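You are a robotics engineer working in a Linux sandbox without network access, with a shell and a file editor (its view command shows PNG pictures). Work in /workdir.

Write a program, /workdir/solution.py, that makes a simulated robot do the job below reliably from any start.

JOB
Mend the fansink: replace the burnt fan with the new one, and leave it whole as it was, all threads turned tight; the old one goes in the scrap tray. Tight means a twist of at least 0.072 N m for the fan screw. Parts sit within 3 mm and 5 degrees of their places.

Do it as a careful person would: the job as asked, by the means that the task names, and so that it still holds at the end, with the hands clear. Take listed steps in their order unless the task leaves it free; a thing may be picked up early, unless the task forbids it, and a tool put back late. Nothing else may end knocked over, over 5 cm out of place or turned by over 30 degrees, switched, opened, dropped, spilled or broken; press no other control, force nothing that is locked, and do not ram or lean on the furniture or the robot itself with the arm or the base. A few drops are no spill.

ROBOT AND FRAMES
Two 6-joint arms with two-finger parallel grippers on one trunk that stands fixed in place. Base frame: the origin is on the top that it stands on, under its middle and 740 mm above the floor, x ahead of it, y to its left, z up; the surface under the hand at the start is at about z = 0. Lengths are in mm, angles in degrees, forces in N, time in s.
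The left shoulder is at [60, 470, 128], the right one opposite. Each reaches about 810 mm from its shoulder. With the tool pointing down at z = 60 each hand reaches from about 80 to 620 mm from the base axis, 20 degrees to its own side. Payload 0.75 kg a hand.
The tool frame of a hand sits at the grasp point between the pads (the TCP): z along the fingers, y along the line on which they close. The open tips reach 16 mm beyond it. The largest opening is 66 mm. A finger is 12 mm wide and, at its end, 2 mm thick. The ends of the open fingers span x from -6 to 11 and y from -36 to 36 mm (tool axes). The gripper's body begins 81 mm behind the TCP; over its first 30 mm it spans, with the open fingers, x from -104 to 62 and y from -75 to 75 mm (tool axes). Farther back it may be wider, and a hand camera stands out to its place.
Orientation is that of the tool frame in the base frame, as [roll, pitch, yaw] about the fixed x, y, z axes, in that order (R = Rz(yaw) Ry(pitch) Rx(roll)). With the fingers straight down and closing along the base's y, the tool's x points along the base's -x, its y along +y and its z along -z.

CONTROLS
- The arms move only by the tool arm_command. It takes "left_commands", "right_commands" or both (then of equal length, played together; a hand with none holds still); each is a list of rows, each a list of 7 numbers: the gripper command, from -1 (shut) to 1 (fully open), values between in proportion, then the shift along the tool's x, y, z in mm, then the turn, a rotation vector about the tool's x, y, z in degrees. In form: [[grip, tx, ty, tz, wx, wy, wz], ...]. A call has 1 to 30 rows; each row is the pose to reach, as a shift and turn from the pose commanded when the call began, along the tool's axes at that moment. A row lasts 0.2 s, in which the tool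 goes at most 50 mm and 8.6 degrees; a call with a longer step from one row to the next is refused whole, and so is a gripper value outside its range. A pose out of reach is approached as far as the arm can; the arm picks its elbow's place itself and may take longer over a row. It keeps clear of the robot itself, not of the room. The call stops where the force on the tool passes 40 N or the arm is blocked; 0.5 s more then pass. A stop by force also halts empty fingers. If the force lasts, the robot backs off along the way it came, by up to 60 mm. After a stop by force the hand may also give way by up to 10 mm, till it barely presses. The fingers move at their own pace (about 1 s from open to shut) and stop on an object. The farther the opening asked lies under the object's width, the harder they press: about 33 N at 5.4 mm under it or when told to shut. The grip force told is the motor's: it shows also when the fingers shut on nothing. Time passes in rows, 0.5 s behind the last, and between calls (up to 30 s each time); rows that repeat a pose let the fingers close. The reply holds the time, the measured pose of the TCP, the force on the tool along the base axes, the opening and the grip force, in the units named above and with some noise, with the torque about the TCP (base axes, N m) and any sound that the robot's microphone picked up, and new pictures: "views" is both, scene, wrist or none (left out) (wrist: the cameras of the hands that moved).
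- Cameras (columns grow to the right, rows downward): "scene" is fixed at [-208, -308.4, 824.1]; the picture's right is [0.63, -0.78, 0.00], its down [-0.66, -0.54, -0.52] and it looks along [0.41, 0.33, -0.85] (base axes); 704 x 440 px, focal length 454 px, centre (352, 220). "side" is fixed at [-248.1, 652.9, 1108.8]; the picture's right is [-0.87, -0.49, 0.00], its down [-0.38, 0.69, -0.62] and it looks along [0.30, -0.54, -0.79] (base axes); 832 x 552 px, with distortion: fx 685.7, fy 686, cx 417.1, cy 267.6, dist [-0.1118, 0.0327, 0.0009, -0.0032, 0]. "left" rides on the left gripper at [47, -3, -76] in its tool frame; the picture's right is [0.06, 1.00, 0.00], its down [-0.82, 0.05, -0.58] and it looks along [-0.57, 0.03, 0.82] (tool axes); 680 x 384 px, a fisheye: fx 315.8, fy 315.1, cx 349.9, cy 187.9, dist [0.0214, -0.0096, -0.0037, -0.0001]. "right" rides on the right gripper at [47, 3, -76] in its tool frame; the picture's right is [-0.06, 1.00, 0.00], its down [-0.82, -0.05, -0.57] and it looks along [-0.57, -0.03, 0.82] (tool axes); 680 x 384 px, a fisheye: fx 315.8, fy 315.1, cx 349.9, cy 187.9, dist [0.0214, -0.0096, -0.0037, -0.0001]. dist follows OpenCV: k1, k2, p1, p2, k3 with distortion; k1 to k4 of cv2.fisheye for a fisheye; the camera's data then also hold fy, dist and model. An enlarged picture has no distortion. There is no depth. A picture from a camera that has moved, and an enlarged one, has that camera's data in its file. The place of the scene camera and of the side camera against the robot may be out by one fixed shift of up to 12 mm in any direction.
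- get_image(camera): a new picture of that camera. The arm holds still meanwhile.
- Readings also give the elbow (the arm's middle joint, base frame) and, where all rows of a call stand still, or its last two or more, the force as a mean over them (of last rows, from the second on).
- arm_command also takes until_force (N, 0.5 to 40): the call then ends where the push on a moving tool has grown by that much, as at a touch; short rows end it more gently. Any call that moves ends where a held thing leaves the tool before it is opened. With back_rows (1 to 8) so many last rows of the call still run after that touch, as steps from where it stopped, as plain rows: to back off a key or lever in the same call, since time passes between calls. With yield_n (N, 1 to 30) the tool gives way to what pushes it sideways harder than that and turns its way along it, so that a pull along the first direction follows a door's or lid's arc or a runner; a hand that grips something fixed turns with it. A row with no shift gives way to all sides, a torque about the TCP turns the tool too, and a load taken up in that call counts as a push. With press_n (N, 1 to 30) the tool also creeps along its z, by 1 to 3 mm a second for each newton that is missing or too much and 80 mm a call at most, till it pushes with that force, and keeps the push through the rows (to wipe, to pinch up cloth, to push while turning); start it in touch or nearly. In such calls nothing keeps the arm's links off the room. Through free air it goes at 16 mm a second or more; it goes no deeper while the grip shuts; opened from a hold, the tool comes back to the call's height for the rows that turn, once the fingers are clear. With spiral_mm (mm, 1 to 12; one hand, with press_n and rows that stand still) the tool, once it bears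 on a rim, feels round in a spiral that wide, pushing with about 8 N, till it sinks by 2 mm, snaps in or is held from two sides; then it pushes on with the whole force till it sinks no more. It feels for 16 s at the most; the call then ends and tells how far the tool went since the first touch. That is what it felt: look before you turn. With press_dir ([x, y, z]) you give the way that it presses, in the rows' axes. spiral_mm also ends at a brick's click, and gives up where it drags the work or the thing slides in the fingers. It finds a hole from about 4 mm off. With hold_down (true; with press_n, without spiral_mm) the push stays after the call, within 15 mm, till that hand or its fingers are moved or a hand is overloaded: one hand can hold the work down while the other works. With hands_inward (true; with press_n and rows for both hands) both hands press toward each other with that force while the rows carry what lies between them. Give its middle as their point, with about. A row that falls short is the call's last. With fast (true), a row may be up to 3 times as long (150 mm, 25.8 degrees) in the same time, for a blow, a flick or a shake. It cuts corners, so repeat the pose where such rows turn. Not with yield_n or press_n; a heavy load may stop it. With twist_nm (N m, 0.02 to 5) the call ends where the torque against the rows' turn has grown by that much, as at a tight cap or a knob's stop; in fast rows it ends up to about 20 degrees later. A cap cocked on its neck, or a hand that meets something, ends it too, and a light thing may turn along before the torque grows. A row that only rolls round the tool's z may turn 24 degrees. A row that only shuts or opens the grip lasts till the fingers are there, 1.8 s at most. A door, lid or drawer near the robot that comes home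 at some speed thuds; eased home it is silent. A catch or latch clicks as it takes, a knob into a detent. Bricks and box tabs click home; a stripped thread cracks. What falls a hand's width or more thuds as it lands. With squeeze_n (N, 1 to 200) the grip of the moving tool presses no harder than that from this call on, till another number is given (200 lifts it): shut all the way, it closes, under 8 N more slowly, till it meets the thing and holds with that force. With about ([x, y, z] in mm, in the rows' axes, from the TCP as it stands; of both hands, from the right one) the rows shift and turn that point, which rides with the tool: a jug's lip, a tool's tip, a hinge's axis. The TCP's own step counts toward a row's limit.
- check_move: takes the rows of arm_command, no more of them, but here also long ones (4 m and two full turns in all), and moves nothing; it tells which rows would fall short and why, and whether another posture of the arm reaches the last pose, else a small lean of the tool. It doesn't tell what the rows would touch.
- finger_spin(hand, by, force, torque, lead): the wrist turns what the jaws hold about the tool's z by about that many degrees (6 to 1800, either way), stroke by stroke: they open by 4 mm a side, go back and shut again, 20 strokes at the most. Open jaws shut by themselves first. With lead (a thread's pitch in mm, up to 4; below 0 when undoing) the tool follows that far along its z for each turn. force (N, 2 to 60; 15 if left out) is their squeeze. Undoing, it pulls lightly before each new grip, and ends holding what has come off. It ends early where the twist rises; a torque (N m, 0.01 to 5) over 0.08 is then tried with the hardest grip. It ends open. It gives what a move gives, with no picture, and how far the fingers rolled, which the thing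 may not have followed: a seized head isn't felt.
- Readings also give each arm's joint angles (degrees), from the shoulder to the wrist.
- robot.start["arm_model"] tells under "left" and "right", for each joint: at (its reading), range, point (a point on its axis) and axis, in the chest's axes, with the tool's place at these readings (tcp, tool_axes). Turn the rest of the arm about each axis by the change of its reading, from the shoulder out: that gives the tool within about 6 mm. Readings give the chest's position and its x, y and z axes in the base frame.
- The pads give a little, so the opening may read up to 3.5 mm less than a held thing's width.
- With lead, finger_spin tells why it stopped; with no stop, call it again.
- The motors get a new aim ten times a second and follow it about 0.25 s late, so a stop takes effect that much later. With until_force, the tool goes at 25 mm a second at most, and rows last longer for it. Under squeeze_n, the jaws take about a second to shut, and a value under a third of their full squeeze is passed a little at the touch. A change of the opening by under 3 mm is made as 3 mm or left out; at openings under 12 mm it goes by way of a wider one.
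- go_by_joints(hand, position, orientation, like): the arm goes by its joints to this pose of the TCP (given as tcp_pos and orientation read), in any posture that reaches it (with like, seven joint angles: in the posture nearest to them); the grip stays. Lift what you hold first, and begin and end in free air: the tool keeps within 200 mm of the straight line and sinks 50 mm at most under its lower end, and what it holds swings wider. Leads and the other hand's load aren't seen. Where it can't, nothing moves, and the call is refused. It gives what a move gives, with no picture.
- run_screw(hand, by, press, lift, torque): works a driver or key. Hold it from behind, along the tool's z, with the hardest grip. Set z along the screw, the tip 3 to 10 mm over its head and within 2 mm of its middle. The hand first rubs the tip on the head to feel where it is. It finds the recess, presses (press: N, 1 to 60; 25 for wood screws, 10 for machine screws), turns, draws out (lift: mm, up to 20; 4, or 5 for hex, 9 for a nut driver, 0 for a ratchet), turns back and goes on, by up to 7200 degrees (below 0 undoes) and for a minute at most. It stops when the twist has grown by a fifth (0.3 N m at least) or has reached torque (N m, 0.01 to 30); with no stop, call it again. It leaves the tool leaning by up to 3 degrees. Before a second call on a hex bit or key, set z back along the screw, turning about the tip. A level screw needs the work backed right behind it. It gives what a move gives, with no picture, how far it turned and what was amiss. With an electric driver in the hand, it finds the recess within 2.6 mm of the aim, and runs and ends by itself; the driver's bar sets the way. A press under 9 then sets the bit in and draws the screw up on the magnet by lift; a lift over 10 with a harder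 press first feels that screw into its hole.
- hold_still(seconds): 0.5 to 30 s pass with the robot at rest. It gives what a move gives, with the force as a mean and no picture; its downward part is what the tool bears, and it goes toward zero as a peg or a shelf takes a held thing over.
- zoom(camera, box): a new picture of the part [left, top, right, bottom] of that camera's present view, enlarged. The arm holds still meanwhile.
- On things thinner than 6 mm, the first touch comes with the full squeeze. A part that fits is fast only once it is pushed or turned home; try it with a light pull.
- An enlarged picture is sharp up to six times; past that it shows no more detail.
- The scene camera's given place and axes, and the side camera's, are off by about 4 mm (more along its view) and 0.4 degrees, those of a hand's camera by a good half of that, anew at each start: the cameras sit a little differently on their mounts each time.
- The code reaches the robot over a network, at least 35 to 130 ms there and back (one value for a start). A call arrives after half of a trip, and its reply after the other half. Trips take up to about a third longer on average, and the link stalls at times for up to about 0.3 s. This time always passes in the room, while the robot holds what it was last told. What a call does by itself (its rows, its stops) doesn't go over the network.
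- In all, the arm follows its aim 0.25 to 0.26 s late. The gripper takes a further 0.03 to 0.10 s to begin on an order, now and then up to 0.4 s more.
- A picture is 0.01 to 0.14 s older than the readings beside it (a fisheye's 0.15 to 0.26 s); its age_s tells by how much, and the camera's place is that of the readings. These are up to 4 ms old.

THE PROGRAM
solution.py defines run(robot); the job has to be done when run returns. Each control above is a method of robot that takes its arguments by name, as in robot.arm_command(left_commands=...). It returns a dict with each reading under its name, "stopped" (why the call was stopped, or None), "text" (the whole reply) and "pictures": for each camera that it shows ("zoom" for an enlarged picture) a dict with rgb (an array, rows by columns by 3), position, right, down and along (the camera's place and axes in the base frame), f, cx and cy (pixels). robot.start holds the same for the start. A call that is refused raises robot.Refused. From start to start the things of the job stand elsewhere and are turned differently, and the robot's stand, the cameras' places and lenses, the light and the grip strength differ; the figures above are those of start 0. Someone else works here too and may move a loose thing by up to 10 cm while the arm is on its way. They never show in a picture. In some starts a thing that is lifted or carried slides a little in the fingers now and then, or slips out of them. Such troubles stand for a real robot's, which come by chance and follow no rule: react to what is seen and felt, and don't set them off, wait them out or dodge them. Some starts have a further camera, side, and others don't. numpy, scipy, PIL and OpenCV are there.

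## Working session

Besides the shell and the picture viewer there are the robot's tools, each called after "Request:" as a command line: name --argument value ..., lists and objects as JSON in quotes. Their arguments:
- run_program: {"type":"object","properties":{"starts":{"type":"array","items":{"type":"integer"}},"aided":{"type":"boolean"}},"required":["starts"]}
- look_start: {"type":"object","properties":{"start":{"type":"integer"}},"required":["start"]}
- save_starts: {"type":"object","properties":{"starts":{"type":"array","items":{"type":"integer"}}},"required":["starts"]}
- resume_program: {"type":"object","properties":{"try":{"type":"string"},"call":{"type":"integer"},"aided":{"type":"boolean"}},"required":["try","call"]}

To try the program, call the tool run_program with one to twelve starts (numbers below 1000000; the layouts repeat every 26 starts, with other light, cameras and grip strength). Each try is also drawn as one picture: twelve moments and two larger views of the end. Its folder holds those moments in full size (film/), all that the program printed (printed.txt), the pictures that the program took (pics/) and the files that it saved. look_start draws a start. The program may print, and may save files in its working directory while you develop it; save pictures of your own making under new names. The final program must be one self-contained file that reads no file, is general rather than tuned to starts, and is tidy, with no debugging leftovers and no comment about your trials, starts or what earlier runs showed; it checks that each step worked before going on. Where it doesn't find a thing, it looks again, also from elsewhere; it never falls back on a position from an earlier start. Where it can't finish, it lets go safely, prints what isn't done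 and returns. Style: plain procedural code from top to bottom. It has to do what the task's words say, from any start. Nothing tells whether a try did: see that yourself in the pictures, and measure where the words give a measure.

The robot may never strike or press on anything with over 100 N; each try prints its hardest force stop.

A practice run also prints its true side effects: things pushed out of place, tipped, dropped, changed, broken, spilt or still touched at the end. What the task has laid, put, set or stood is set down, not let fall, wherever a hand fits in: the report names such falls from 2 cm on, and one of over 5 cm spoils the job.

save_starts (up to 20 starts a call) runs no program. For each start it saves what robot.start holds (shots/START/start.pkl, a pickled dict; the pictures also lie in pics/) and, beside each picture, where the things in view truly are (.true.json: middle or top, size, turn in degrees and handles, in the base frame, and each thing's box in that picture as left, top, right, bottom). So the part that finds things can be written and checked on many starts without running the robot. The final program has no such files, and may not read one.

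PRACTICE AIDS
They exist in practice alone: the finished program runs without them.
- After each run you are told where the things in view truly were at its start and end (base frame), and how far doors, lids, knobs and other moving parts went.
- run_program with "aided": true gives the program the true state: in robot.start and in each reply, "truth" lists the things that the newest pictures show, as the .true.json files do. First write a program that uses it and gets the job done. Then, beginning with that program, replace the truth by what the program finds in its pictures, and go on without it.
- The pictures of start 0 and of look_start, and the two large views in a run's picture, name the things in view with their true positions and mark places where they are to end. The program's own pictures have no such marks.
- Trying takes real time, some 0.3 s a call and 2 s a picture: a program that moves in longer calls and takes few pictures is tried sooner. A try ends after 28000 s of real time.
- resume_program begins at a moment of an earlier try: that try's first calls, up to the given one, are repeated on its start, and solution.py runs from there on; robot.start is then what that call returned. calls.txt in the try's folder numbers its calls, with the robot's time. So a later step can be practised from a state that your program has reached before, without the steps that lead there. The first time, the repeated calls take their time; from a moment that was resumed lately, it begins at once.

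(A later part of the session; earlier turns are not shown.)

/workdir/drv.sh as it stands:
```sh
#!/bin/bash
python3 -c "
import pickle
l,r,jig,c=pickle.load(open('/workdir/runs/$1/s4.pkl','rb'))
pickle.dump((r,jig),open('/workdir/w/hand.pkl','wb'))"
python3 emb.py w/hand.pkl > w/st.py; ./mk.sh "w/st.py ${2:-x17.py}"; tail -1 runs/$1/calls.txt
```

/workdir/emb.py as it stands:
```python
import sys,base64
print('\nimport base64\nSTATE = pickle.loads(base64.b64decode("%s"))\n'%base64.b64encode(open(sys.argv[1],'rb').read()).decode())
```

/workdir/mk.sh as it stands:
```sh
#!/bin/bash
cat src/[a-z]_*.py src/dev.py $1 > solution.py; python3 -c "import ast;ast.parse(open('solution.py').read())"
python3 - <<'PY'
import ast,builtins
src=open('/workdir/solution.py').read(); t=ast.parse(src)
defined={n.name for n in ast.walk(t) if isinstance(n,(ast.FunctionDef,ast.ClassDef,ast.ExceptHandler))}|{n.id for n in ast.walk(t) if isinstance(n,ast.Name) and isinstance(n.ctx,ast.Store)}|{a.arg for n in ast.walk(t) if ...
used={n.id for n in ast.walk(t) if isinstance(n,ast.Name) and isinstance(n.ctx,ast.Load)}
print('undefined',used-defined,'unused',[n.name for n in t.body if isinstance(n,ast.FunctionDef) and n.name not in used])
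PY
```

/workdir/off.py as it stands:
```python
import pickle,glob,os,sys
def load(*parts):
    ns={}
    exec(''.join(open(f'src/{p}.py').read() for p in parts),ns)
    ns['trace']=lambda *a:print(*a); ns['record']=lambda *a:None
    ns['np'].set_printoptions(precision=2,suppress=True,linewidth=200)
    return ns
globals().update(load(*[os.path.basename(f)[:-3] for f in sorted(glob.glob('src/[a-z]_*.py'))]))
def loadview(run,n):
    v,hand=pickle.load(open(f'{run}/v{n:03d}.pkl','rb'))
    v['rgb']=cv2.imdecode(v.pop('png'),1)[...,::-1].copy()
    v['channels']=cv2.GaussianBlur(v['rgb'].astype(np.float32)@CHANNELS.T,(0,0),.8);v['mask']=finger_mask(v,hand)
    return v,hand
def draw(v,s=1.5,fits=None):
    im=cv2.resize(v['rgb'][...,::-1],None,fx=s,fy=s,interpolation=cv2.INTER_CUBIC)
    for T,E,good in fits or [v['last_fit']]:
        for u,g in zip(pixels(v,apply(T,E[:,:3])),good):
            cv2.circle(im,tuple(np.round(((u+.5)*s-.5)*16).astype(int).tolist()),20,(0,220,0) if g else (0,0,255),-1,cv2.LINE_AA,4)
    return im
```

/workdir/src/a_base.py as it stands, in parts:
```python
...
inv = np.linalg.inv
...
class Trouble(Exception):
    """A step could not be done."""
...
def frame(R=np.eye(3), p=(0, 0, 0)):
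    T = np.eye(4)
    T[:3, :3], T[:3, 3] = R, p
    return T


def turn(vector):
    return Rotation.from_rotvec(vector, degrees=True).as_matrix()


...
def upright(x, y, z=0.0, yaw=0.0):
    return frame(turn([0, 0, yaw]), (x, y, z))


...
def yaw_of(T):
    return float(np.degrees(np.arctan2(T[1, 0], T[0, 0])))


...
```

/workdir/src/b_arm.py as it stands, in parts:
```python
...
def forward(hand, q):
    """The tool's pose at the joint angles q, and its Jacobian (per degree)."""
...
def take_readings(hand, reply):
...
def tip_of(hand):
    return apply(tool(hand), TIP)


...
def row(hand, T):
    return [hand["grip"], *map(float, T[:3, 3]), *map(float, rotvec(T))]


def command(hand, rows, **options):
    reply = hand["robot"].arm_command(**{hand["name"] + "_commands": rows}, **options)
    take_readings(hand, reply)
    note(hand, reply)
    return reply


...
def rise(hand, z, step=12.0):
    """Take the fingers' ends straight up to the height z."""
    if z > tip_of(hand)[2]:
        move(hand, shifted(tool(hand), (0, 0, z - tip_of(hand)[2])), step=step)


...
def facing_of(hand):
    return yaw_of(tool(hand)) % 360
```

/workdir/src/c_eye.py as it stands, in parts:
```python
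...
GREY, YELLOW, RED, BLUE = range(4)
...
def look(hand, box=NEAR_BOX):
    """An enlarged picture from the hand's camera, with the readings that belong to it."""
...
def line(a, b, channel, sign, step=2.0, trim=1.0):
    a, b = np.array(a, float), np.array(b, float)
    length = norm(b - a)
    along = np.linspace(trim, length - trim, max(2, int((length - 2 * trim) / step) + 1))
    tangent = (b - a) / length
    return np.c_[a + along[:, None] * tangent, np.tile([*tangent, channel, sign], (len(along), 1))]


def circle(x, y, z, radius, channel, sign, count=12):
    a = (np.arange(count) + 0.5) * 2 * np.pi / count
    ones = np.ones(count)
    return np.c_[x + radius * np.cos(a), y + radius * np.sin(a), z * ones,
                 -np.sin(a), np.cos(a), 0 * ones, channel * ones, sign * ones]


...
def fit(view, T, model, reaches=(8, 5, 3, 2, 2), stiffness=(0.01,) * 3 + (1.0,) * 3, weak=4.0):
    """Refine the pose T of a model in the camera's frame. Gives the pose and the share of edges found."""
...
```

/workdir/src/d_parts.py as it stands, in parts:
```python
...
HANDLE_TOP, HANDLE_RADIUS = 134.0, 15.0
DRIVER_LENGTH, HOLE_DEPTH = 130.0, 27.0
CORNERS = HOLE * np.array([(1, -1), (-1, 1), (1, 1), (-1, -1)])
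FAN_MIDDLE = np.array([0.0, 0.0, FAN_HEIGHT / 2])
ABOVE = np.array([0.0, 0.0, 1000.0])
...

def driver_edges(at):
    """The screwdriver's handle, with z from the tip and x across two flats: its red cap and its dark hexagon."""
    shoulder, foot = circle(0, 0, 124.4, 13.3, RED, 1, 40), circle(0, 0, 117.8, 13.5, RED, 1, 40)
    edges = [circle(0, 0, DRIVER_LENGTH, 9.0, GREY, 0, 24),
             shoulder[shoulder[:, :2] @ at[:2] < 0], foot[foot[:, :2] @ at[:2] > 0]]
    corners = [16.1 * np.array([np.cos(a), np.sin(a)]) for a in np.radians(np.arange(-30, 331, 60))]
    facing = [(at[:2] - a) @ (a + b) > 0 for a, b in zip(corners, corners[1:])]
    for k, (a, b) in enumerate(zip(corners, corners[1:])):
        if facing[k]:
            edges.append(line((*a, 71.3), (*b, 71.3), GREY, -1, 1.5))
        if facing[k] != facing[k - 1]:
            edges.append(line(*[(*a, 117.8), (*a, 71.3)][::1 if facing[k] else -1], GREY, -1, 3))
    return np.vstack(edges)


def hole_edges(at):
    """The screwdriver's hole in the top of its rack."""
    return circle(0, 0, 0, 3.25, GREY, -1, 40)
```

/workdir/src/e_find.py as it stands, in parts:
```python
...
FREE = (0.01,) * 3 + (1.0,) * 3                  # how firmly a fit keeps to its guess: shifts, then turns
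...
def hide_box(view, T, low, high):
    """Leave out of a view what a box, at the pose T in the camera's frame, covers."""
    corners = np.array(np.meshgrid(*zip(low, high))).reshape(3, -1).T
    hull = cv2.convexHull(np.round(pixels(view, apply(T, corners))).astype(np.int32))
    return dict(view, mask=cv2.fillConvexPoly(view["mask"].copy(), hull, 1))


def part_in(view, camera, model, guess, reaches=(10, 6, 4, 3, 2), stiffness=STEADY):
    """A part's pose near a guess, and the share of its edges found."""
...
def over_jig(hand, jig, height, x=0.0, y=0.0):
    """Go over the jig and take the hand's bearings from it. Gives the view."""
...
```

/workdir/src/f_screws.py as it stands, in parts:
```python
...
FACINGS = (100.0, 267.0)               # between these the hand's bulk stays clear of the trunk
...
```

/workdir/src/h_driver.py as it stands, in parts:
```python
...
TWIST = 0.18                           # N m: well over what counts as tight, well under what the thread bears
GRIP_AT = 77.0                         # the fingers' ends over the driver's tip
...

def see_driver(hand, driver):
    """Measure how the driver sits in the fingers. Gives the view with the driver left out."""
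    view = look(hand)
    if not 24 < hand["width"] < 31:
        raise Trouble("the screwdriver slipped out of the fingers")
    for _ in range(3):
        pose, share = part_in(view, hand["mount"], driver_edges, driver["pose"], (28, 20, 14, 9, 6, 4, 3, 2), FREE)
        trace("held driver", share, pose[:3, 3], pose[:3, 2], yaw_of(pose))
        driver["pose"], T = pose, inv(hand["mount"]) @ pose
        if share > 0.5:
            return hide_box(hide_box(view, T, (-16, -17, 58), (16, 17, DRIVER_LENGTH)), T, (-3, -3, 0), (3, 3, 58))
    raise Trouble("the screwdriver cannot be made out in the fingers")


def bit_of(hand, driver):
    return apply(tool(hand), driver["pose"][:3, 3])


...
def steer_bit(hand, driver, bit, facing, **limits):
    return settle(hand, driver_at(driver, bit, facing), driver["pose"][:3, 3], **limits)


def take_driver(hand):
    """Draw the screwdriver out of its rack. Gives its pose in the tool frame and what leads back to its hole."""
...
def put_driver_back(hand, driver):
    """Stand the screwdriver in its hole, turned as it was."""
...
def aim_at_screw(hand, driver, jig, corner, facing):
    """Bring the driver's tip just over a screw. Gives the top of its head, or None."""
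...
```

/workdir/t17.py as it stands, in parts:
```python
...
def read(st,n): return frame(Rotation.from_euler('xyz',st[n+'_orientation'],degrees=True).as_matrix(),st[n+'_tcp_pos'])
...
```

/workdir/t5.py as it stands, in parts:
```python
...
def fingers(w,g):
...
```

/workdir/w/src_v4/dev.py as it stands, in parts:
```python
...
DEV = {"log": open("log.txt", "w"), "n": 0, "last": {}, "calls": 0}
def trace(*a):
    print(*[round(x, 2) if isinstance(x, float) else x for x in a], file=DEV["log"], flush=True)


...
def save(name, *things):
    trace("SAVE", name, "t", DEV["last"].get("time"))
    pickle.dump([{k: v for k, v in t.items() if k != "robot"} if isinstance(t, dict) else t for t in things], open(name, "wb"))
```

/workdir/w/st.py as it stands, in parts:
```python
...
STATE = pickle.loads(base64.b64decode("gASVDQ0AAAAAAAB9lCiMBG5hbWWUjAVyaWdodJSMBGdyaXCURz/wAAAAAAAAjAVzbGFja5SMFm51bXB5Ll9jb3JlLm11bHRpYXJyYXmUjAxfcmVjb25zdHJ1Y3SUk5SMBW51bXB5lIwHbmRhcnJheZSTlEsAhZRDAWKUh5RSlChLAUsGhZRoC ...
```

View /workdir/w/a.png

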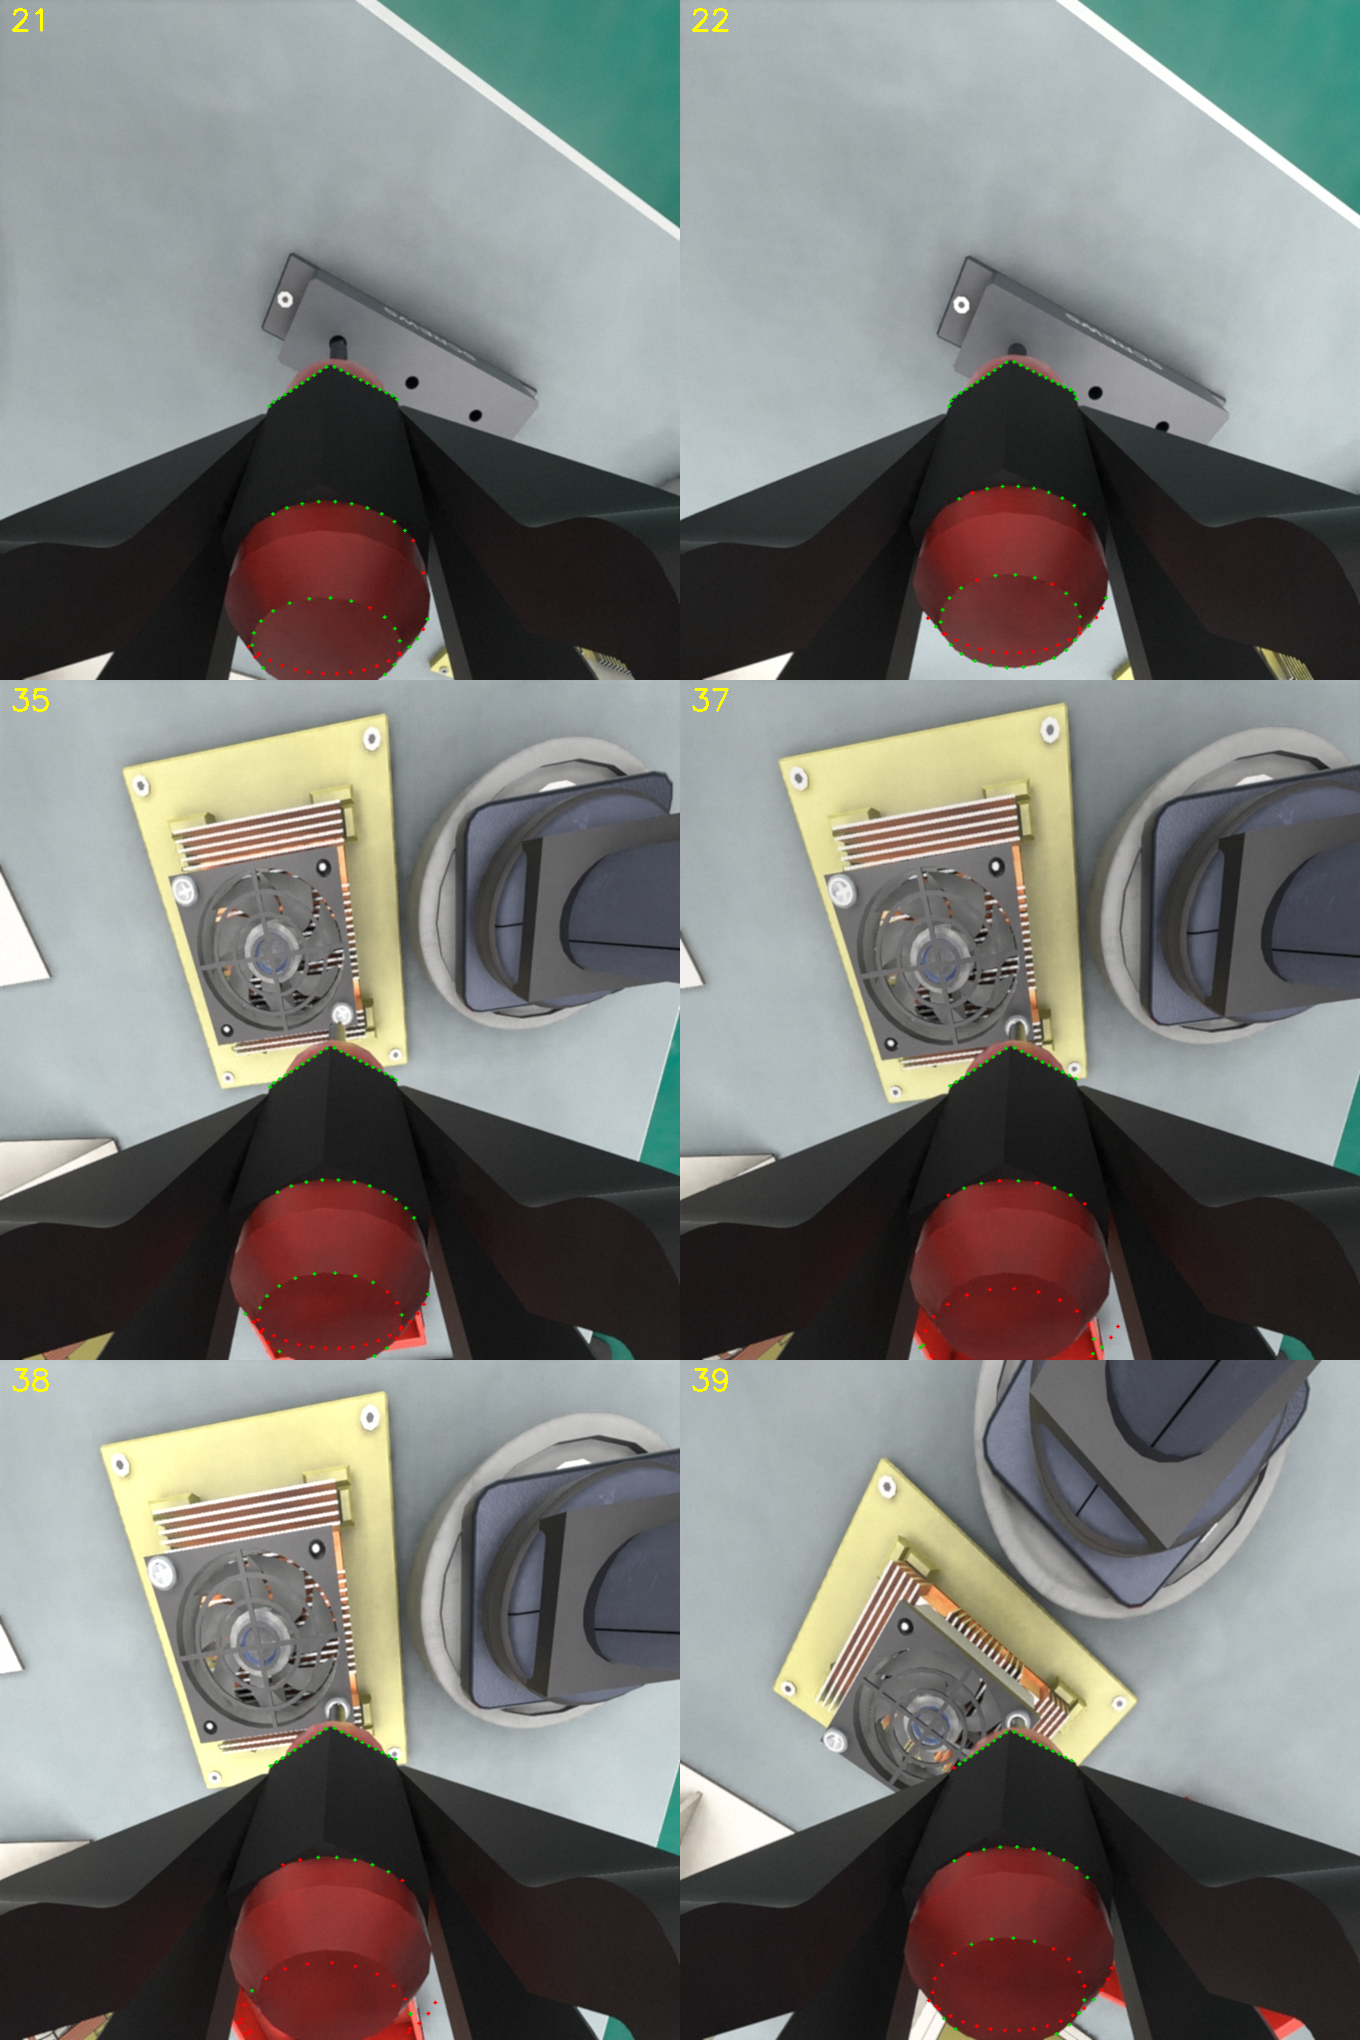

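```bash
cd /workdir; cat > t85.py <<'EOF'
from off import *
ims=[]
for run,n in (('runs/050_start51',22),('runs/050_start51',37)):
    v,hh=loadview(run,n)
    im=v['rgb'][440:680,200:460,::-1].astype(np.float32)
    im=np.clip((im/255)**0.55*255*1.3,0,255).astype(np.uint8)
    ims.append(cv2.resize(im,None,fx=3,fy=3,interpolation=cv2.INTER_CUBIC))
cv2.imwrite('w/a.png',np.hstack(ims))
print(v['f'],v['centre'],v['rgb'].shape,hh['mount'])
EOF
python3 t85.py; grep -c "held driver" runs/04[3-9]*/log.txt
```

```text
445.0 [339.1 502.8] (680, 680, 3) [[ -0.06  -0.82  -0.57  45.52]
 [  1.    -0.05  -0.04   3.92]
 [  0.    -0.57   0.82 -71.02]
 [  0.     0.     0.     1.  ]]
runs/043_start51/log.txt:0
runs/044_start51/log.txt:0
runs/045_start51/log.txt:0
runs/046_start51/log.txt:0
runs/047_start51/log.txt:6
runs/048_start61/log.txt:15
runs/049_start61/log.txt:16
```

View /workdir/w/a.png

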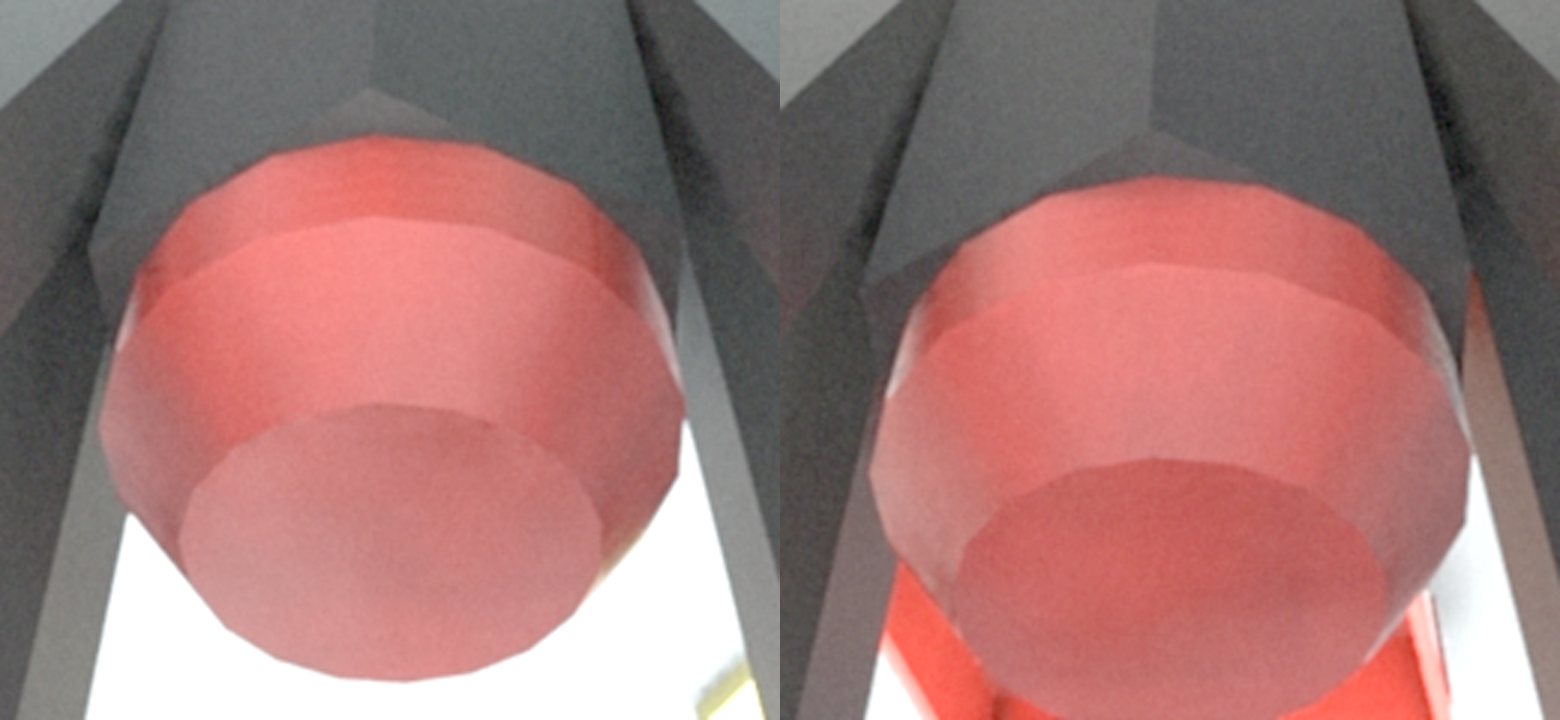

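```bash
cd /workdir; cp -r src w/src_v5; python3 - <<'EOF'
import re
p='src/d_parts.py'; s=open(p).read()
a=s.index('def driver_edges'); b=s.index('def hole_edges')
new='''def held_driver_edges(at):
    """The screwdriver, with z from its tip and x across two flats: its red cap, and its dark hexagon's lower end."""
    foot, shoulder, top = (circle(0, 0, z, radius, RED, 1, 48) for radius, z in CAP)
    wall = ((at - foot[:, :3]) * foot[:, :3])[:, :2].sum(1) > 0
    slope = ((at - top[:, :3]) * np.cross(top[:, 3:6], top[:, :3] - shoulder[:, :3])).sum(1) > 0
    shoulder[wall, 6:], top[slope, 6:] = (GREY, 0), (GREY, 0)
    edges = [foot[wall], shoulder[slope], top]
    return np.vstack(edges + [line((*a, 71.3), (*b, 71.3), GREY, -1, 1.0) for a, b, facing in flats(at) if facing])


def flats(at):
    """The six sides of the screwdriver's handle, and whether each faces the point `at`."""
    corners = [16.1 * np.array([np.cos(a), np.sin(a)]) for a in np.radians(np.arange(-30, 331, 60))]
    return [(a, b, (at[:2] - a) @ (a + b) > 0) for a, b in zip(corners, corners[1:])]


def driver_edges(at):
    """The screwdriver where no fingers cover the outline of its hexagon."""
    walls = flats(at)
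    return np.vstack([held_driver_edges(at)] + [line(*[(*a, CAP[0][1]), (*a, 71.3)][::1 if facing else -1], GREY, -1, 2)
                                                for k, (a, _, facing) in enumerate(walls) if facing != walls[k - 1][2]])


'''
s=s[:a]+new+s[b:]
s=s.replace('DRIVER_LENGTH, HOLE_DEPTH = 130.0, 27.0\n','DRIVER_LENGTH, HOLE_DEPTH = 130.0, 27.0\nCAP = ((13.4, 117.8), (13.35, 124.4), (9.0, 130.0))    # the rings of the screwdriver\'s cap: radius and height\n')
open(p,'w').write(s)
EOF
cat > t86.py <<'EOF'
from off import *
import re
def helds(run):
    out=[];n=None
    for l in open(run+'/log.txt'):
        if l.startswith('look'): n=int(l.split()[1])
        if l.startswith('held driver'):
            m=re.findall(r'-?\d+\.?\d*',l); m=list(map(float,m)); out.append((n,m))
    return out
rng=np.random.default_rng(0)
if __name__=='__main__':
  ims=[]
  for run in sys.argv[1:]:
    for n,m in helds(run):
        v,hh=loadview(run,n); v['mask']=None
        if hh['width']<24: continue
        res=[]
        for k in range(6):
            T0=frame(turn([0,-np.degrees(m[4]),0])@np.diag([1,-1,-1.])@turn([0,0,150]),m[1:4])
            if k: 
                D=frame(turn([0,rng.uniform(-4,4),0]),(rng.uniform(-2,2),0,rng.uniform(-6,4))); T0=D@T0
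            pose,s=part_in(v,hh['mount'],held_driver_edges,T0,(28,20,14,9,6,4,3,2),FREE); res.append([s,*pose[:3,3]])
            if k==0: keep=pose
        res=np.array(res); print(run[5:8],n,'old',np.array(m[:4]),'new',res[0],'spread',np.ptp(res,axis=0),'yaw %.1f'%yaw_of(keep))
        if n in (21,22,35,37,38,39):
            fit(v,inv(hh['mount'])@keep,held_driver_edges,(2,),FREE); ims.append(draw(v,2)[660:,380:940])
  if len(ims)==6: cv2.imwrite('w/a.png',np.vstack([np.hstack(ims[:3]),np.hstack(ims[3:])]))
EOF
python3 t86.py runs/050_start51
```

```text
050 6 old [ 0.75 -0.13 -0.15 93.23] new [ 0.69 -0.25 -0.16 93.17] spread [ 0.37 11.09  0.72  6.41] yaw -150.0
050 7 old [ 0.67 -0.08 -0.18 93.31] new [ 0.62 -0.27 -0.16 93.15] spread [0.04 0.18 0.01 0.1 ] yaw -150.0
050 8 old [ 0.69 -0.06 -0.2  93.3 ] new [ 0.59 -0.28 -0.15 93.19] spread [ 0.25 10.62  1.09  5.75] yaw -150.0
050 9 old [ 0.73 -0.4   0.05 93.06] new [ 0.65 -0.5   0.04 93.26] spread [ 0.27 10.51  1.24  6.46] yaw -150.0
050 10 old [ 0.7  -0.37  0.09 93.05] new [ 0.6  -0.47  0.08 93.19] spread [0.25 5.83 0.55 3.33] yaw -150.0
050 11 old [ 0.7  -0.29 -0.04 93.26] new [ 0.62 -0.48 -0.06 93.12] spread [0.04 0.13 0.02 0.15] yaw -149.9
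050 12 old [ 0.72 -0.59  0.82 92.99] new [ 0.62 -0.69  0.83 93.21] spread [0.3  5.93 1.42 3.08] yaw -150.1
050 13 old [ 0.66 -0.34  0.86 93.19] new [ 0.59 -0.49  0.85 93.11] spread [0.04 0.16 0.01 0.12] yaw -150.1
050 14 old [ 0.66 -0.31  0.76 93.2 ] new [ 0.59 -0.52  0.8  93.11] spread [0.2  8.05 2.17 7.57] yaw -150.0
050 15 old [ 0.72 -0.24  0.86 93.05] new [ 0.62 -0.35  0.84 93.21] spread [0.01 0.1  0.01 0.06] yaw -150.0
050 16 old [ 0.68 -0.15  0.81 93.25] new [ 0.62 -0.32  0.82 93.14] spread [0.02 0.24 0.03 0.19] yaw -150.1
050 17 old [ 0.66 -0.2   0.79 93.15] new [ 0.61 -0.37  0.79 92.98] spread [0.23 8.8  2.1  6.59] yaw -150.0
050 18 old [ 0.71 -0.15  0.72 93.2 ] new [ 0.61 -0.29  0.65 93.25] spread [ 0.21  6.81  1.56 10.15] yaw -150.0
050 19 old [ 0.71 -0.17  0.7  93.13] new [ 0.65 -0.3   0.61 93.12] spread [0.03 0.22 0.04 0.12] yaw -150.0
050 20 old [ 0.71 -0.21  0.68 93.17] new [ 0.72 -0.31  0.74 93.13] spread [0.06 0.06 0.09 0.04] yaw -150.1
050 21 old [ 0.74 -0.17  0.69 93.21] new [ 0.68 -0.32  0.68 93.15] spread [0.   0.08 0.03 0.07] yaw -150.0
050 22 old [ 0.75 -0.31 -0.09 96.98] new [ 0.73 -0.47 -0.06 96.96] spread [0.33 5.6  0.57 4.07] yaw -150.0
050 28 old [ 0.75 -1.01  0.08 92.46] new [ 0.7  -1.12  0.02 92.47] spread [0.04 0.09 0.05 0.14] yaw -149.6
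050 29 old [ 0.75 -0.87 -0.   92.56] new [ 0.65 -0.98  0.09 92.45] spread [0.02 0.12 0.02 0.12] yaw -149.7
050 30 old [ 0.76 -0.91  0.04 92.45] new [ 0.63 -0.97  0.07 92.43] spread [0.03 0.28 0.09 0.48] yaw -149.7
050 31 old [ 0.73 -1.55  0.07 92.35] new [ 0.62 -1.75  0.03 92.23] spread [ 0.31 10.11  1.73  8.33] yaw -149.8
050 32 old [ 0.75 -1.55  0.01 92.41] new [ 0.7  -1.75  0.11 92.08] spread [0.01 0.09 0.04 0.14] yaw -149.8
050 33 old [ 0.7  -1.51  0.02 92.54] new [ 0.7  -1.72  0.06 92.17] spread [0.39 6.1  1.65 1.64] yaw -149.9
050 34 old [ 0.73 -2.07  0.5  92.38] new [ 0.63 -2.26  0.5  92.17] spread [0.37 3.18 0.89 6.38] yaw -149.8
050 35 old [ 0.7  -0.99  0.01 94.42] new [ 0.67 -1.12 -0.04 94.16] spread [0.02 0.14 0.01 0.24] yaw -149.9
050 36 old [ 0.54 -1.69  0.15 90.22] new [ 0.62 -1.1  -0.01 94.41] spread [ 0.25  3.35  1.08 12.47] yaw -150.0
050 37 old [ 0.62 -2.16  0.16 87.34] new [ 0.62 -1.15 -0.03 94.22] spread [ 0.16  6.33  0.64 11.56] yaw -149.9
050 38 old [ 0.6  -2.82  0.06 87.44] new [ 0.66 -1.86 -0.08 94.35] spread [0.34 5.77 0.46 3.04] yaw -150.0
050 39 old [ 0.59 -6.14 -0.17 92.91] new [ 0.59 -6.36 -0.11 92.79] spread [0.02 0.14 0.01 0.07] yaw -150.2
050 40 old [ 0.61 -6.22 -0.1  92.92] new [ 0.61 -6.39 -0.12 92.79] spread [0.26 4.57 0.88 2.95] yaw -150.2
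050 41 old [ 0.7  -6.16 -0.16 92.91] new [ 0.67 -6.34 -0.17 92.78] spread [0.35 8.84 1.3  4.43] yaw -150.2
050 42 old [ 0.71 -6.15 -0.17 92.91] new [ 0.67 -6.33 -0.18 92.79] spread [0.29 4.62 0.24 3.67] yaw -150.2
050 43 old [ 0.73 -6.17 -0.17 92.9 ] new [ 0.68 -6.34 -0.18 92.79] spread [0.01 0.04 0.01 0.03] yaw -150.2
```

```bash
cd /workdir; python3 - <<'EOF'
p='src/h_driver.py'; s=open(p).read()
a=s.index('def see_driver'); b=s.index('def bit_of')
new='''def driver_in(view, mount, guess):
    """The held driver's pose in the tool frame, near a guess, and the share of its edges found."""
    T, share = max((fit(dict(view, mask=None), inv(mount) @ frame(turn([0, tilt, 0]), (0, 0, slid)) @ guess,
                        held_driver_edges, (20, 14, 9, 6, 4, 3, 2, 2))
                    for slid in (0, -4, 4, 8, 14) for tilt in (0, -4, 4)), key=lambda f: f[1])
    return mount @ T, share


def see_driver(hand, driver):
    """Measure how the driver sits in the fingers. Gives the view with the driver left out."""
    for _ in range(3):
        view = look(hand)
        if not 24 < hand["width"] < 31:
            raise Trouble("the screwdriver slipped out of the fingers")
        driver["pose"], share = driver_in(view, hand["mount"], driver["pose"])
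        trace("held driver", share, driver["pose"][:3, 3], driver["pose"][:3, 2], yaw_of(driver["pose"]))
        if share > 0.45:
            T = inv(hand["mount"]) @ driver["pose"]
            return hide_box(hide_box(view, T, (-16, -17, 58), (16, 17, DRIVER_LENGTH)), T, (-3, -3, 0), (3, 3, 58))
    raise Trouble("the screwdriver cannot be made out in the fingers")


'''
s=s[:a]+new+s[b:]
open(p,'w').write(s)
EOF
cat > t87.py <<'EOF'
from t86 import *
import time
for run in sys.argv[1:]:
    for n,m in helds(run)[::2]:
        v,hh=loadview(run,n)
        if hh['width']<24: continue
        res=[]; t=time.time()
        for k in range(5):
            T0=frame(turn([0,-np.degrees(m[4]),0])@np.diag([1,-1,-1.])@turn([0,0,150]),m[1:4])
            if k: 
                D=frame(turn([0,rng.uniform(-6,6),0]),(rng.uniform(-3,3),0,rng.uniform(-12,4))); T0=D@T0
            pose,s=driver_in(v,hh['mount'],T0); res.append([s,*pose[:3,3]])
        res=np.array(res); print(run[5:8],n,'old',np.array(m[:4]),'new',res[0],'spread',np.ptp(res,axis=0),'%.2f'%((time.time()-t)/5))
EOF
python3 t87.py runs/050_start51 runs/049_start61
```

```text
050 6 old [ 0.75 -0.13 -0.15 93.23] new [ 0.69 -0.25 -0.16 93.17] spread [0.03 0.16 0.01 0.1 ] 0.37
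050 8 old [ 0.69 -0.06 -0.2  93.3 ] new [ 0.63 -0.18 -0.15 93.25] spread [0.04 0.37 0.02 0.26] 0.37
050 10 old [ 0.7  -0.37  0.09 93.05] new [ 0.6  -0.47  0.09 93.19] spread [ 0.06 16.01  1.06 25.99] 0.37
050 12 old [ 0.72 -0.59  0.82 92.99] new [ 0.63 -0.68  0.83 93.22] spread [0.02 0.06 0.01 0.04] 0.37
050 14 old [ 0.66 -0.31  0.76 93.2 ] new [ 0.6  -0.4   0.79 93.19] spread [ 0.05 18.11  0.47 24.91] 0.37
050 16 old [ 0.68 -0.15  0.81 93.25] new [ 0.62 -0.46  0.84 93.01] spread [0.02 0.19 0.05 0.18] 0.38
050 18 old [ 0.71 -0.15  0.72 93.2 ] new [ 0.63 -0.43  0.57 93.07] spread [0.03 0.34 0.1  0.28] 0.39
050 20 old [ 0.71 -0.21  0.68 93.17] new [ 0.68 -0.35  0.65 93.07] spread [0.02 0.07 0.01 0.04] 0.39
050 22 old [ 0.75 -0.31 -0.09 96.98] new [ 0.73 -0.47 -0.06 96.96] spread [0.02 0.12 0.01 0.06] 0.38
050 29 old [ 0.75 -0.87 -0.   92.56] new [ 0.65 -0.98  0.08 92.47] spread [0.05 0.2  0.05 0.52] 0.35
050 31 old [ 0.73 -1.55  0.07 92.35] new [ 0.65 -1.86  0.04 91.84] spread [0.01 0.13 0.04 0.43] 0.34
050 33 old [ 0.7  -1.51  0.02 92.54] new [ 0.71 -1.7   0.06 92.19] spread [0.01 0.13 0.02 0.15] 0.34
050 35 old [ 0.7  -0.99  0.01 94.42] new [ 0.67 -1.13 -0.03 94.15] spread [0.01 0.1  0.01 0.18] 0.63
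050 37 old [ 0.62 -2.16  0.16 87.34] new [ 0.61 -1.15 -0.02 94.16] spread [ 0.21  2.01  0.73 10.29] 0.54
050 39 old [ 0.59 -6.14 -0.17 92.91] new [ 0.6  -6.35 -0.12 92.79] spread [0.01 0.07 0.01 0.04] 0.46
050 41 old [ 0.7  -6.16 -0.16 92.91] new [ 0.68 -6.33 -0.16 92.79] spread [0.02 0.08 0.01 0.04] 0.35
050 43 old [ 0.73 -6.17 -0.17 92.9 ] new [ 0.68 -6.35 -0.19 92.79] spread [0.01 0.12 0.01 0.07] 0.41
049 6 old [ 0.73 -0.86  0.46 93.66] new [ 0.69 -0.89  0.48 93.69] spread [0.01 0.23 0.04 0.12] 0.41
049 8 old [ 0.66 -0.77  0.4  93.69] new [ 0.62 -0.89  0.39 93.7 ] spread [0.02 0.23 0.01 0.1 ] 0.34
049 10 old [ 0.75 -0.74  0.08 93.62] new [ 0.69 -0.92  0.06 93.56] spread [0.02 0.12 0.03 0.09] 0.37
049 12 old [ 0.7  -0.73  0.08 93.62] new [ 0.64 -0.73  0.12 93.68] spread [0.04 0.27 0.05 0.15] 0.50
049 14 old [ 0.68 -1.36  0.05 93.6 ] new [ 0.66 -1.45  0.09 93.59] spread [0.02 0.25 0.04 0.13] 0.44
049 16 old [ 0.68 -1.43  0.09 93.53] new [ 0.63 -1.6   0.14 93.47] spread [0.02 0.11 0.01 0.07] 0.37
049 18 old [ 0.66 -1.48  0.04 93.56] new [ 0.66 -1.65  0.06 93.49] spread [0.01 0.05 0.01 0.03] 0.34
049 20 old [ 0.73 -1.95 -0.17 93.45] new [ 0.72 -2.01 -0.17 93.48] spread [0.01 0.13 0.01 0.06] 0.35
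```

```bash
cd /workdir; cat > t88.py <<'EOF'
from t86 import *
for run in sys.argv[1:]:
    for n,m in helds(run):
        if n not in (10,14,37): continue
        v,hh=loadview(run,n)
        seen=set()
        for k in range(12):
            T0=frame(turn([0,-np.degrees(m[4]),0])@np.diag([1,-1,-1.])@turn([0,0,150]),m[1:4])
            D=frame(turn([0,rng.uniform(-6,6),0]),(rng.uniform(-3,3),0,rng.uniform(-12,4))); T0=D@T0
            pose,s=driver_in(v,hh['mount'],T0)
            key=tuple(np.round(pose[:3,3]/2))
            if key not in seen: print(n,T0[:3,3],s,pose[:3,3],pose[:3,2]); seen.add(key)
EOF
python3 t88.py runs/050_start51
```

```text
10 [ 0.92  0.09 81.68] 0.6052631578947368 [-0.52  0.09 93.16] [ 0.01 -0.   -1.  ]
10 [ 2.64  0.09 83.15] 0.6486486486486487 [15.47  1.14 67.23] [-0.1 -0.  -1. ]
14 [ 1.75  0.76 96.14] 0.6 [-0.41  0.79 93.18] [ 0.   -0.01 -1.  ]
14 [-2.66  0.76 86.3 ] 0.6086956521739131 [-0.69  0.8  92.99] [ 0.01 -0.01 -1.  ]
14 [ 3.85  0.76 81.87] 0.6486486486486487 [17.41  1.26 68.28] [-0.13 -0.   -0.99]
37 [-0.52  0.16 83.3 ] 0.5811965811965812 [-1.06 -0.05 94.36] [ 0. -0. -1.]
37 [ 8.46  0.16 75.42] 0.5319148936170213 [10.03  0.43 69.32] [-0.04  0.01 -1.  ]
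37 [ 7.38  0.16 90.57] 0.3418803418803419 [ 4.56 -0.74 94.4 ] [-0.04  0.01 -1.  ]
37 [-5.74  0.16 89.18] 0.38738738738738737 [-7.47 -0.   86.19] [ 0.12  0.   -0.99]
```

```bash
cd /workdir; python3 - <<'EOF'
p='src/h_driver.py'; s=open(p).read()
a=s.index('def driver_in'); b=s.index('def see_driver')
new='''def driver_in(view, mount, guess):
    """The held driver's pose in the tool frame, near a guess, and the share of its edges found."""
    fits = [fit(dict(view, mask=None), inv(mount) @ frame(turn([0, tilt, 0]), (0, 0, slid)) @ guess,
                held_driver_edges, (20, 14, 9, 6, 4, 3, 2, 2)) for slid in (0, -4, 4, 8, 14) for tilt in (0, -4, 4)]
    return max(((mount @ T, share) for T, share in fits if (mount @ T)[2, 3] > GRIP_AT + 7),
               key=lambda f: f[1], default=(guess, 0.0))


'''
s=s[:a]+new+s[b:]
open(p,'w').write(s)
EOF
cat > x18.py <<'EOF'

def screw_yaws(hand):
    DEV["last"] = hand["robot"].get_image(camera=hand["name"])
    return [(t["centre"][0], t["yaw"]) for t in DEV["last"].get("truth", []) if t["name"] == "fan screw"]


def run(robot):
    hand, jig = STATE
    hand["robot"] = robot
    take_readings(hand, robot.start)
    hand["slack"], hand["grip"] = np.zeros(6), 1.0
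    over_jig(hand, jig, 106)
    print(screw_yaws(hand))
    driver = take_driver(hand)
    save("s6.pkl", hand, jig, driver)
    for corner, facing, push in ((CORNERS[0], 235, 14), (CORNERS[0], 250, 14), (CORNERS[0], 265, 14), (CORNERS[0], 235, 20), (CORNERS[0], 235, 11), (CORNERS[1], 265, 14), (CORNERS[1], 245, 14), (CORNERS[1], 225, 20), (CORNERS[1], 265, 11)):
        top = aim_at_screw(hand, driver, jig, corner, facing)
        if top is None:
            print("no aim"); break
        def tell(label, r):
            print(label, str(r["stopped"])[:20], [l for l in r["text"].split("\n") if "sound" in l or "crack" in l], "facing", round(facing_of(hand), 1), "tip", bit_of(hand, driver) - top, hand["force"], r["right_wrist_torque"][2])
        print("==", corner, facing, push)
        steer_bit(hand, driver, top - [0, 0, 0.5], facing, across=0.6, height=1.0, pace=2.0, tries=5)
        tell("down", DEV["last"])
        for k in range(2):
            T, J = forward(hand, hand["q"] + hand["slack"])
            lever = J[2] * [0, 1, 1, 0, 0, 0]
            aim = hand["q"] + hand["slack"] - push * lever / (lever @ lever)
            tell("press", command(hand, [row(hand, inv(T) @ forward(hand, aim)[0])] * 3))
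            steps = np.arange(3.5, np.clip(facing_of(hand) - FACINGS[0], 4, 106), 3.5)
            r = command(hand, [row(hand, upright(0, 0, 0, by)) for by in steps], twist_nm=TWIST)
            hand["slack"] = np.zeros(6) if r["stopped"] else (aim - hand["q"]) * [1, 1, 1, 1, 1, 0]
            tell("turn", r)
            if not r["stopped"]:
                break
        see_driver(hand, driver)
        print("   ", screw_yaws(hand), driver["pose"][:3, 3])
        steer_bit(hand, driver, top + [0, 0, 6], facing_of(hand), across=1.5, height=2.5, angle=2.0, tries=3)
        rise(hand, tip_of(hand)[2] + 12, step=6)
    put_driver_back(hand, driver)
EOF
./drv.sh 037_start51 x18.py
```

```text
undefined {'base64'} unused ['run', 'run']
527 658.5 s arm_command
```

Request:
resume_program --try "037_start51" --call 527 --aided true

```text
start 51: the program ran to its end; ended at 807 s after 145 calls; force stops 0; side effects: none; picture: runs/051_start51/film.png
truly, at the start (base frame, mm): server heat sink middle [110.0, 0.0, 39.0], turned -90.0 degrees; new fan middle [161.0, -246.0, 13.0], turned 130.0 degrees; finger guard middle [110.0, 0.0, 66.0], turned -90.0 degrees; fan screw middle [86.0, 24.0, 54.0], turned -90.0 degrees; fan screw middle [134.0, -25.0, 54.0], turned -90.0 degrees; burnt fan middle [110.0, 0.0, 51.0], turned -90.0 degrees; scrap tray top [129.0, 219.0, 4.0], turned -84.0 degrees; cold plate leaflet middle [336.0, -210.0, 133.0], turned 90.0 degrees; fansink leaflet middle [365.0, 296.0, 133.0], turned -96.0 degrees; dust cap middle [535.0, 171.0, 10.0], turned 90.0 degrees; dust cap middle [535.0, 229.0, 10.0], turned 90.0 degrees; scrap tray middle [129.0, 219.0, 18.0], turned -84.0 degrees; copper base plate middle [580.0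, -160.0, 9.0], turned 90.0 degrees; hose fitting middle [615.0, 176.0, 23.0], turned 90.0 degrees; hex driver middle [602.0, 340.0, 69.0], turned 90.0 degrees; manifold block middle [580.0, -305.0, 8.0], turned 90.0 degrees
truly, at the end (base frame, mm): server heat sink middle [110.0, 0.0, 39.0], turned -90.0 degrees; new fan middle [110.0, 0.0, 50.0], turned -90.0 degrees; finger guard middle [110.0, 0.0, 66.0], turned -90.0 degrees; fan screw middle [86.0, 25.0, 54.0], turned 126.0 degrees; fan screw middle [134.0, -25.0, 54.0], turned 96.0 degrees; burnt fan middle [129.0, 220.0, 17.0], turned -89.0 degrees; scrap tray top [129.0, 219.0, 4.0], turned -84.0 degrees; short cross screwdriver middle [-10.0, -230.0, 69.0], turned -90.0 degrees; scrap tray middle [129.0, 219.0, 18.0], turned -84.0 degrees; fansink leaflet middle [365.0, 296.0, 133.0], turned -96.0 degrees; cold plate leaflet middle [336.0, -210.0, 133.0], turned 90.0 degrees
[(86.0, 126.0), (134.0, 120.0)]
== [ 24.5 -24.5] 235 14
down None [] facing 234.9 tip [-0.6  -0.37 -0.36] [0.8 2.6 4. ] -0.02
press None [] facing 235.0 tip [ 0.16 -0.17 -2.89] [ 0.92  6.2  18.8 ] 0.01
turn stopped in row 6 (ri [] facing 221.0 tip [-0.09 -0.35 -2.89] [-0.2 -1.8 -1.7] -0.03
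press None [] facing 221.0 tip [-0.09 -0.35 -2.99] [ 0.39  4.29 15.62] -0.01
turn stopped in row 3 (ri [] facing 217.6 tip [-0.19 -0.29 -2.9 ] [ 0.3 -1.7 -0.6] 0.01
    [(86.0, 126.0), (134.0, 102.0)] [-1.16  0.36 92.55]
== [ 24.5 -24.5] 250 14
down None [] facing 249.9 tip [ 0.11 -0.25  0.35] [0.5 6.3 3.4] 0.02
press None [] facing 249.9 tip [-0.5  -1.16 -2.97] [ 0.97  6.24 13.97] 0.0
turn stopped in row 12 (r [] facing 214.1 tip [-1.69 -1.27 -4.28] [-0.4 -1.5 -1.5] 0.01
press None [] facing 214.2 tip [-1.65 -1.27 -4.27] [ 1.16  5.97 15.81] 0.01
turn stopped in row 3 (ri [] facing 211.4 tip [-1.86 -1.28 -4.27] [ 0.1 -2.3 -2.2] 0.04
    [(86.0, 126.0), (134.0, 96.0)] [-3.46  0.09 91.86]
== [ 24.5 -24.5] 265 14
down None [] facing 265.1 tip [-0.27 -0.53 -1.99] [ 1.6  7.1 -5. ] 0.01
press None [] facing 264.9 tip [-0.34 -1.08 -2.11] [1.02 3.34 2.34] -0.02
turn None [] facing 161.1 tip [-3.81 -2.77 -2.31] [0.1 7.2 5.2] 0.07
    [(86.0, 126.0), (134.0, 96.0)] [-6.89  2.28 91.4 ]
no aim
```

```bash
cd /workdir; python3 - <<'EOF'
p='x18.py'; s=open(p).read()
s=s.replace('''((CORNERS[0], 235, 14), (CORNERS[0], 250, 14), (CORNERS[0], 265, 14), (CORNERS[0], 235, 20), (CORNERS[0], 235, 11), (CORNERS[1], 265, 14), (CORNERS[1], 245, 14), (CORNERS[1], 225, 20), (CORNERS[1], 265, 11))''',
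 '''((CORNERS[0], 235, 13), (CORNERS[1], 265, 13), (CORNERS[0], 265, 13), (CORNERS[1], 240, 13), (CORNERS[0], 205, 13), (CORNERS[1], 215, 13))''')
s=s.replace('''aim = hand["q"] + hand["slack"] - push * lever / (lever @ lever)''','''aim = hand["q"] + hand["slack"] * [1, 0, 0, 1, 1, 1] - (push + (bit_of(hand, driver) - top)[2]) * lever / (lever @ lever)''')
s=s.replace('''        if top is None:
            print("no aim"); break
''','''        if top is None:
            print("no aim"); put_driver_back(hand, driver); driver = take_driver(hand); top = aim_at_screw(hand, driver, jig, corner, facing)
''')
s=s.replace('''print("==", corner, facing, push)''','''print("==", corner, facing, push, driver["pose"][:3, 3])''')
open(p,'w').write(s)
EOF
./drv.sh 037_start51 x18.py
```

```text
undefined {'base64'} unused ['run', 'run']
527 658.5 s arm_command
```

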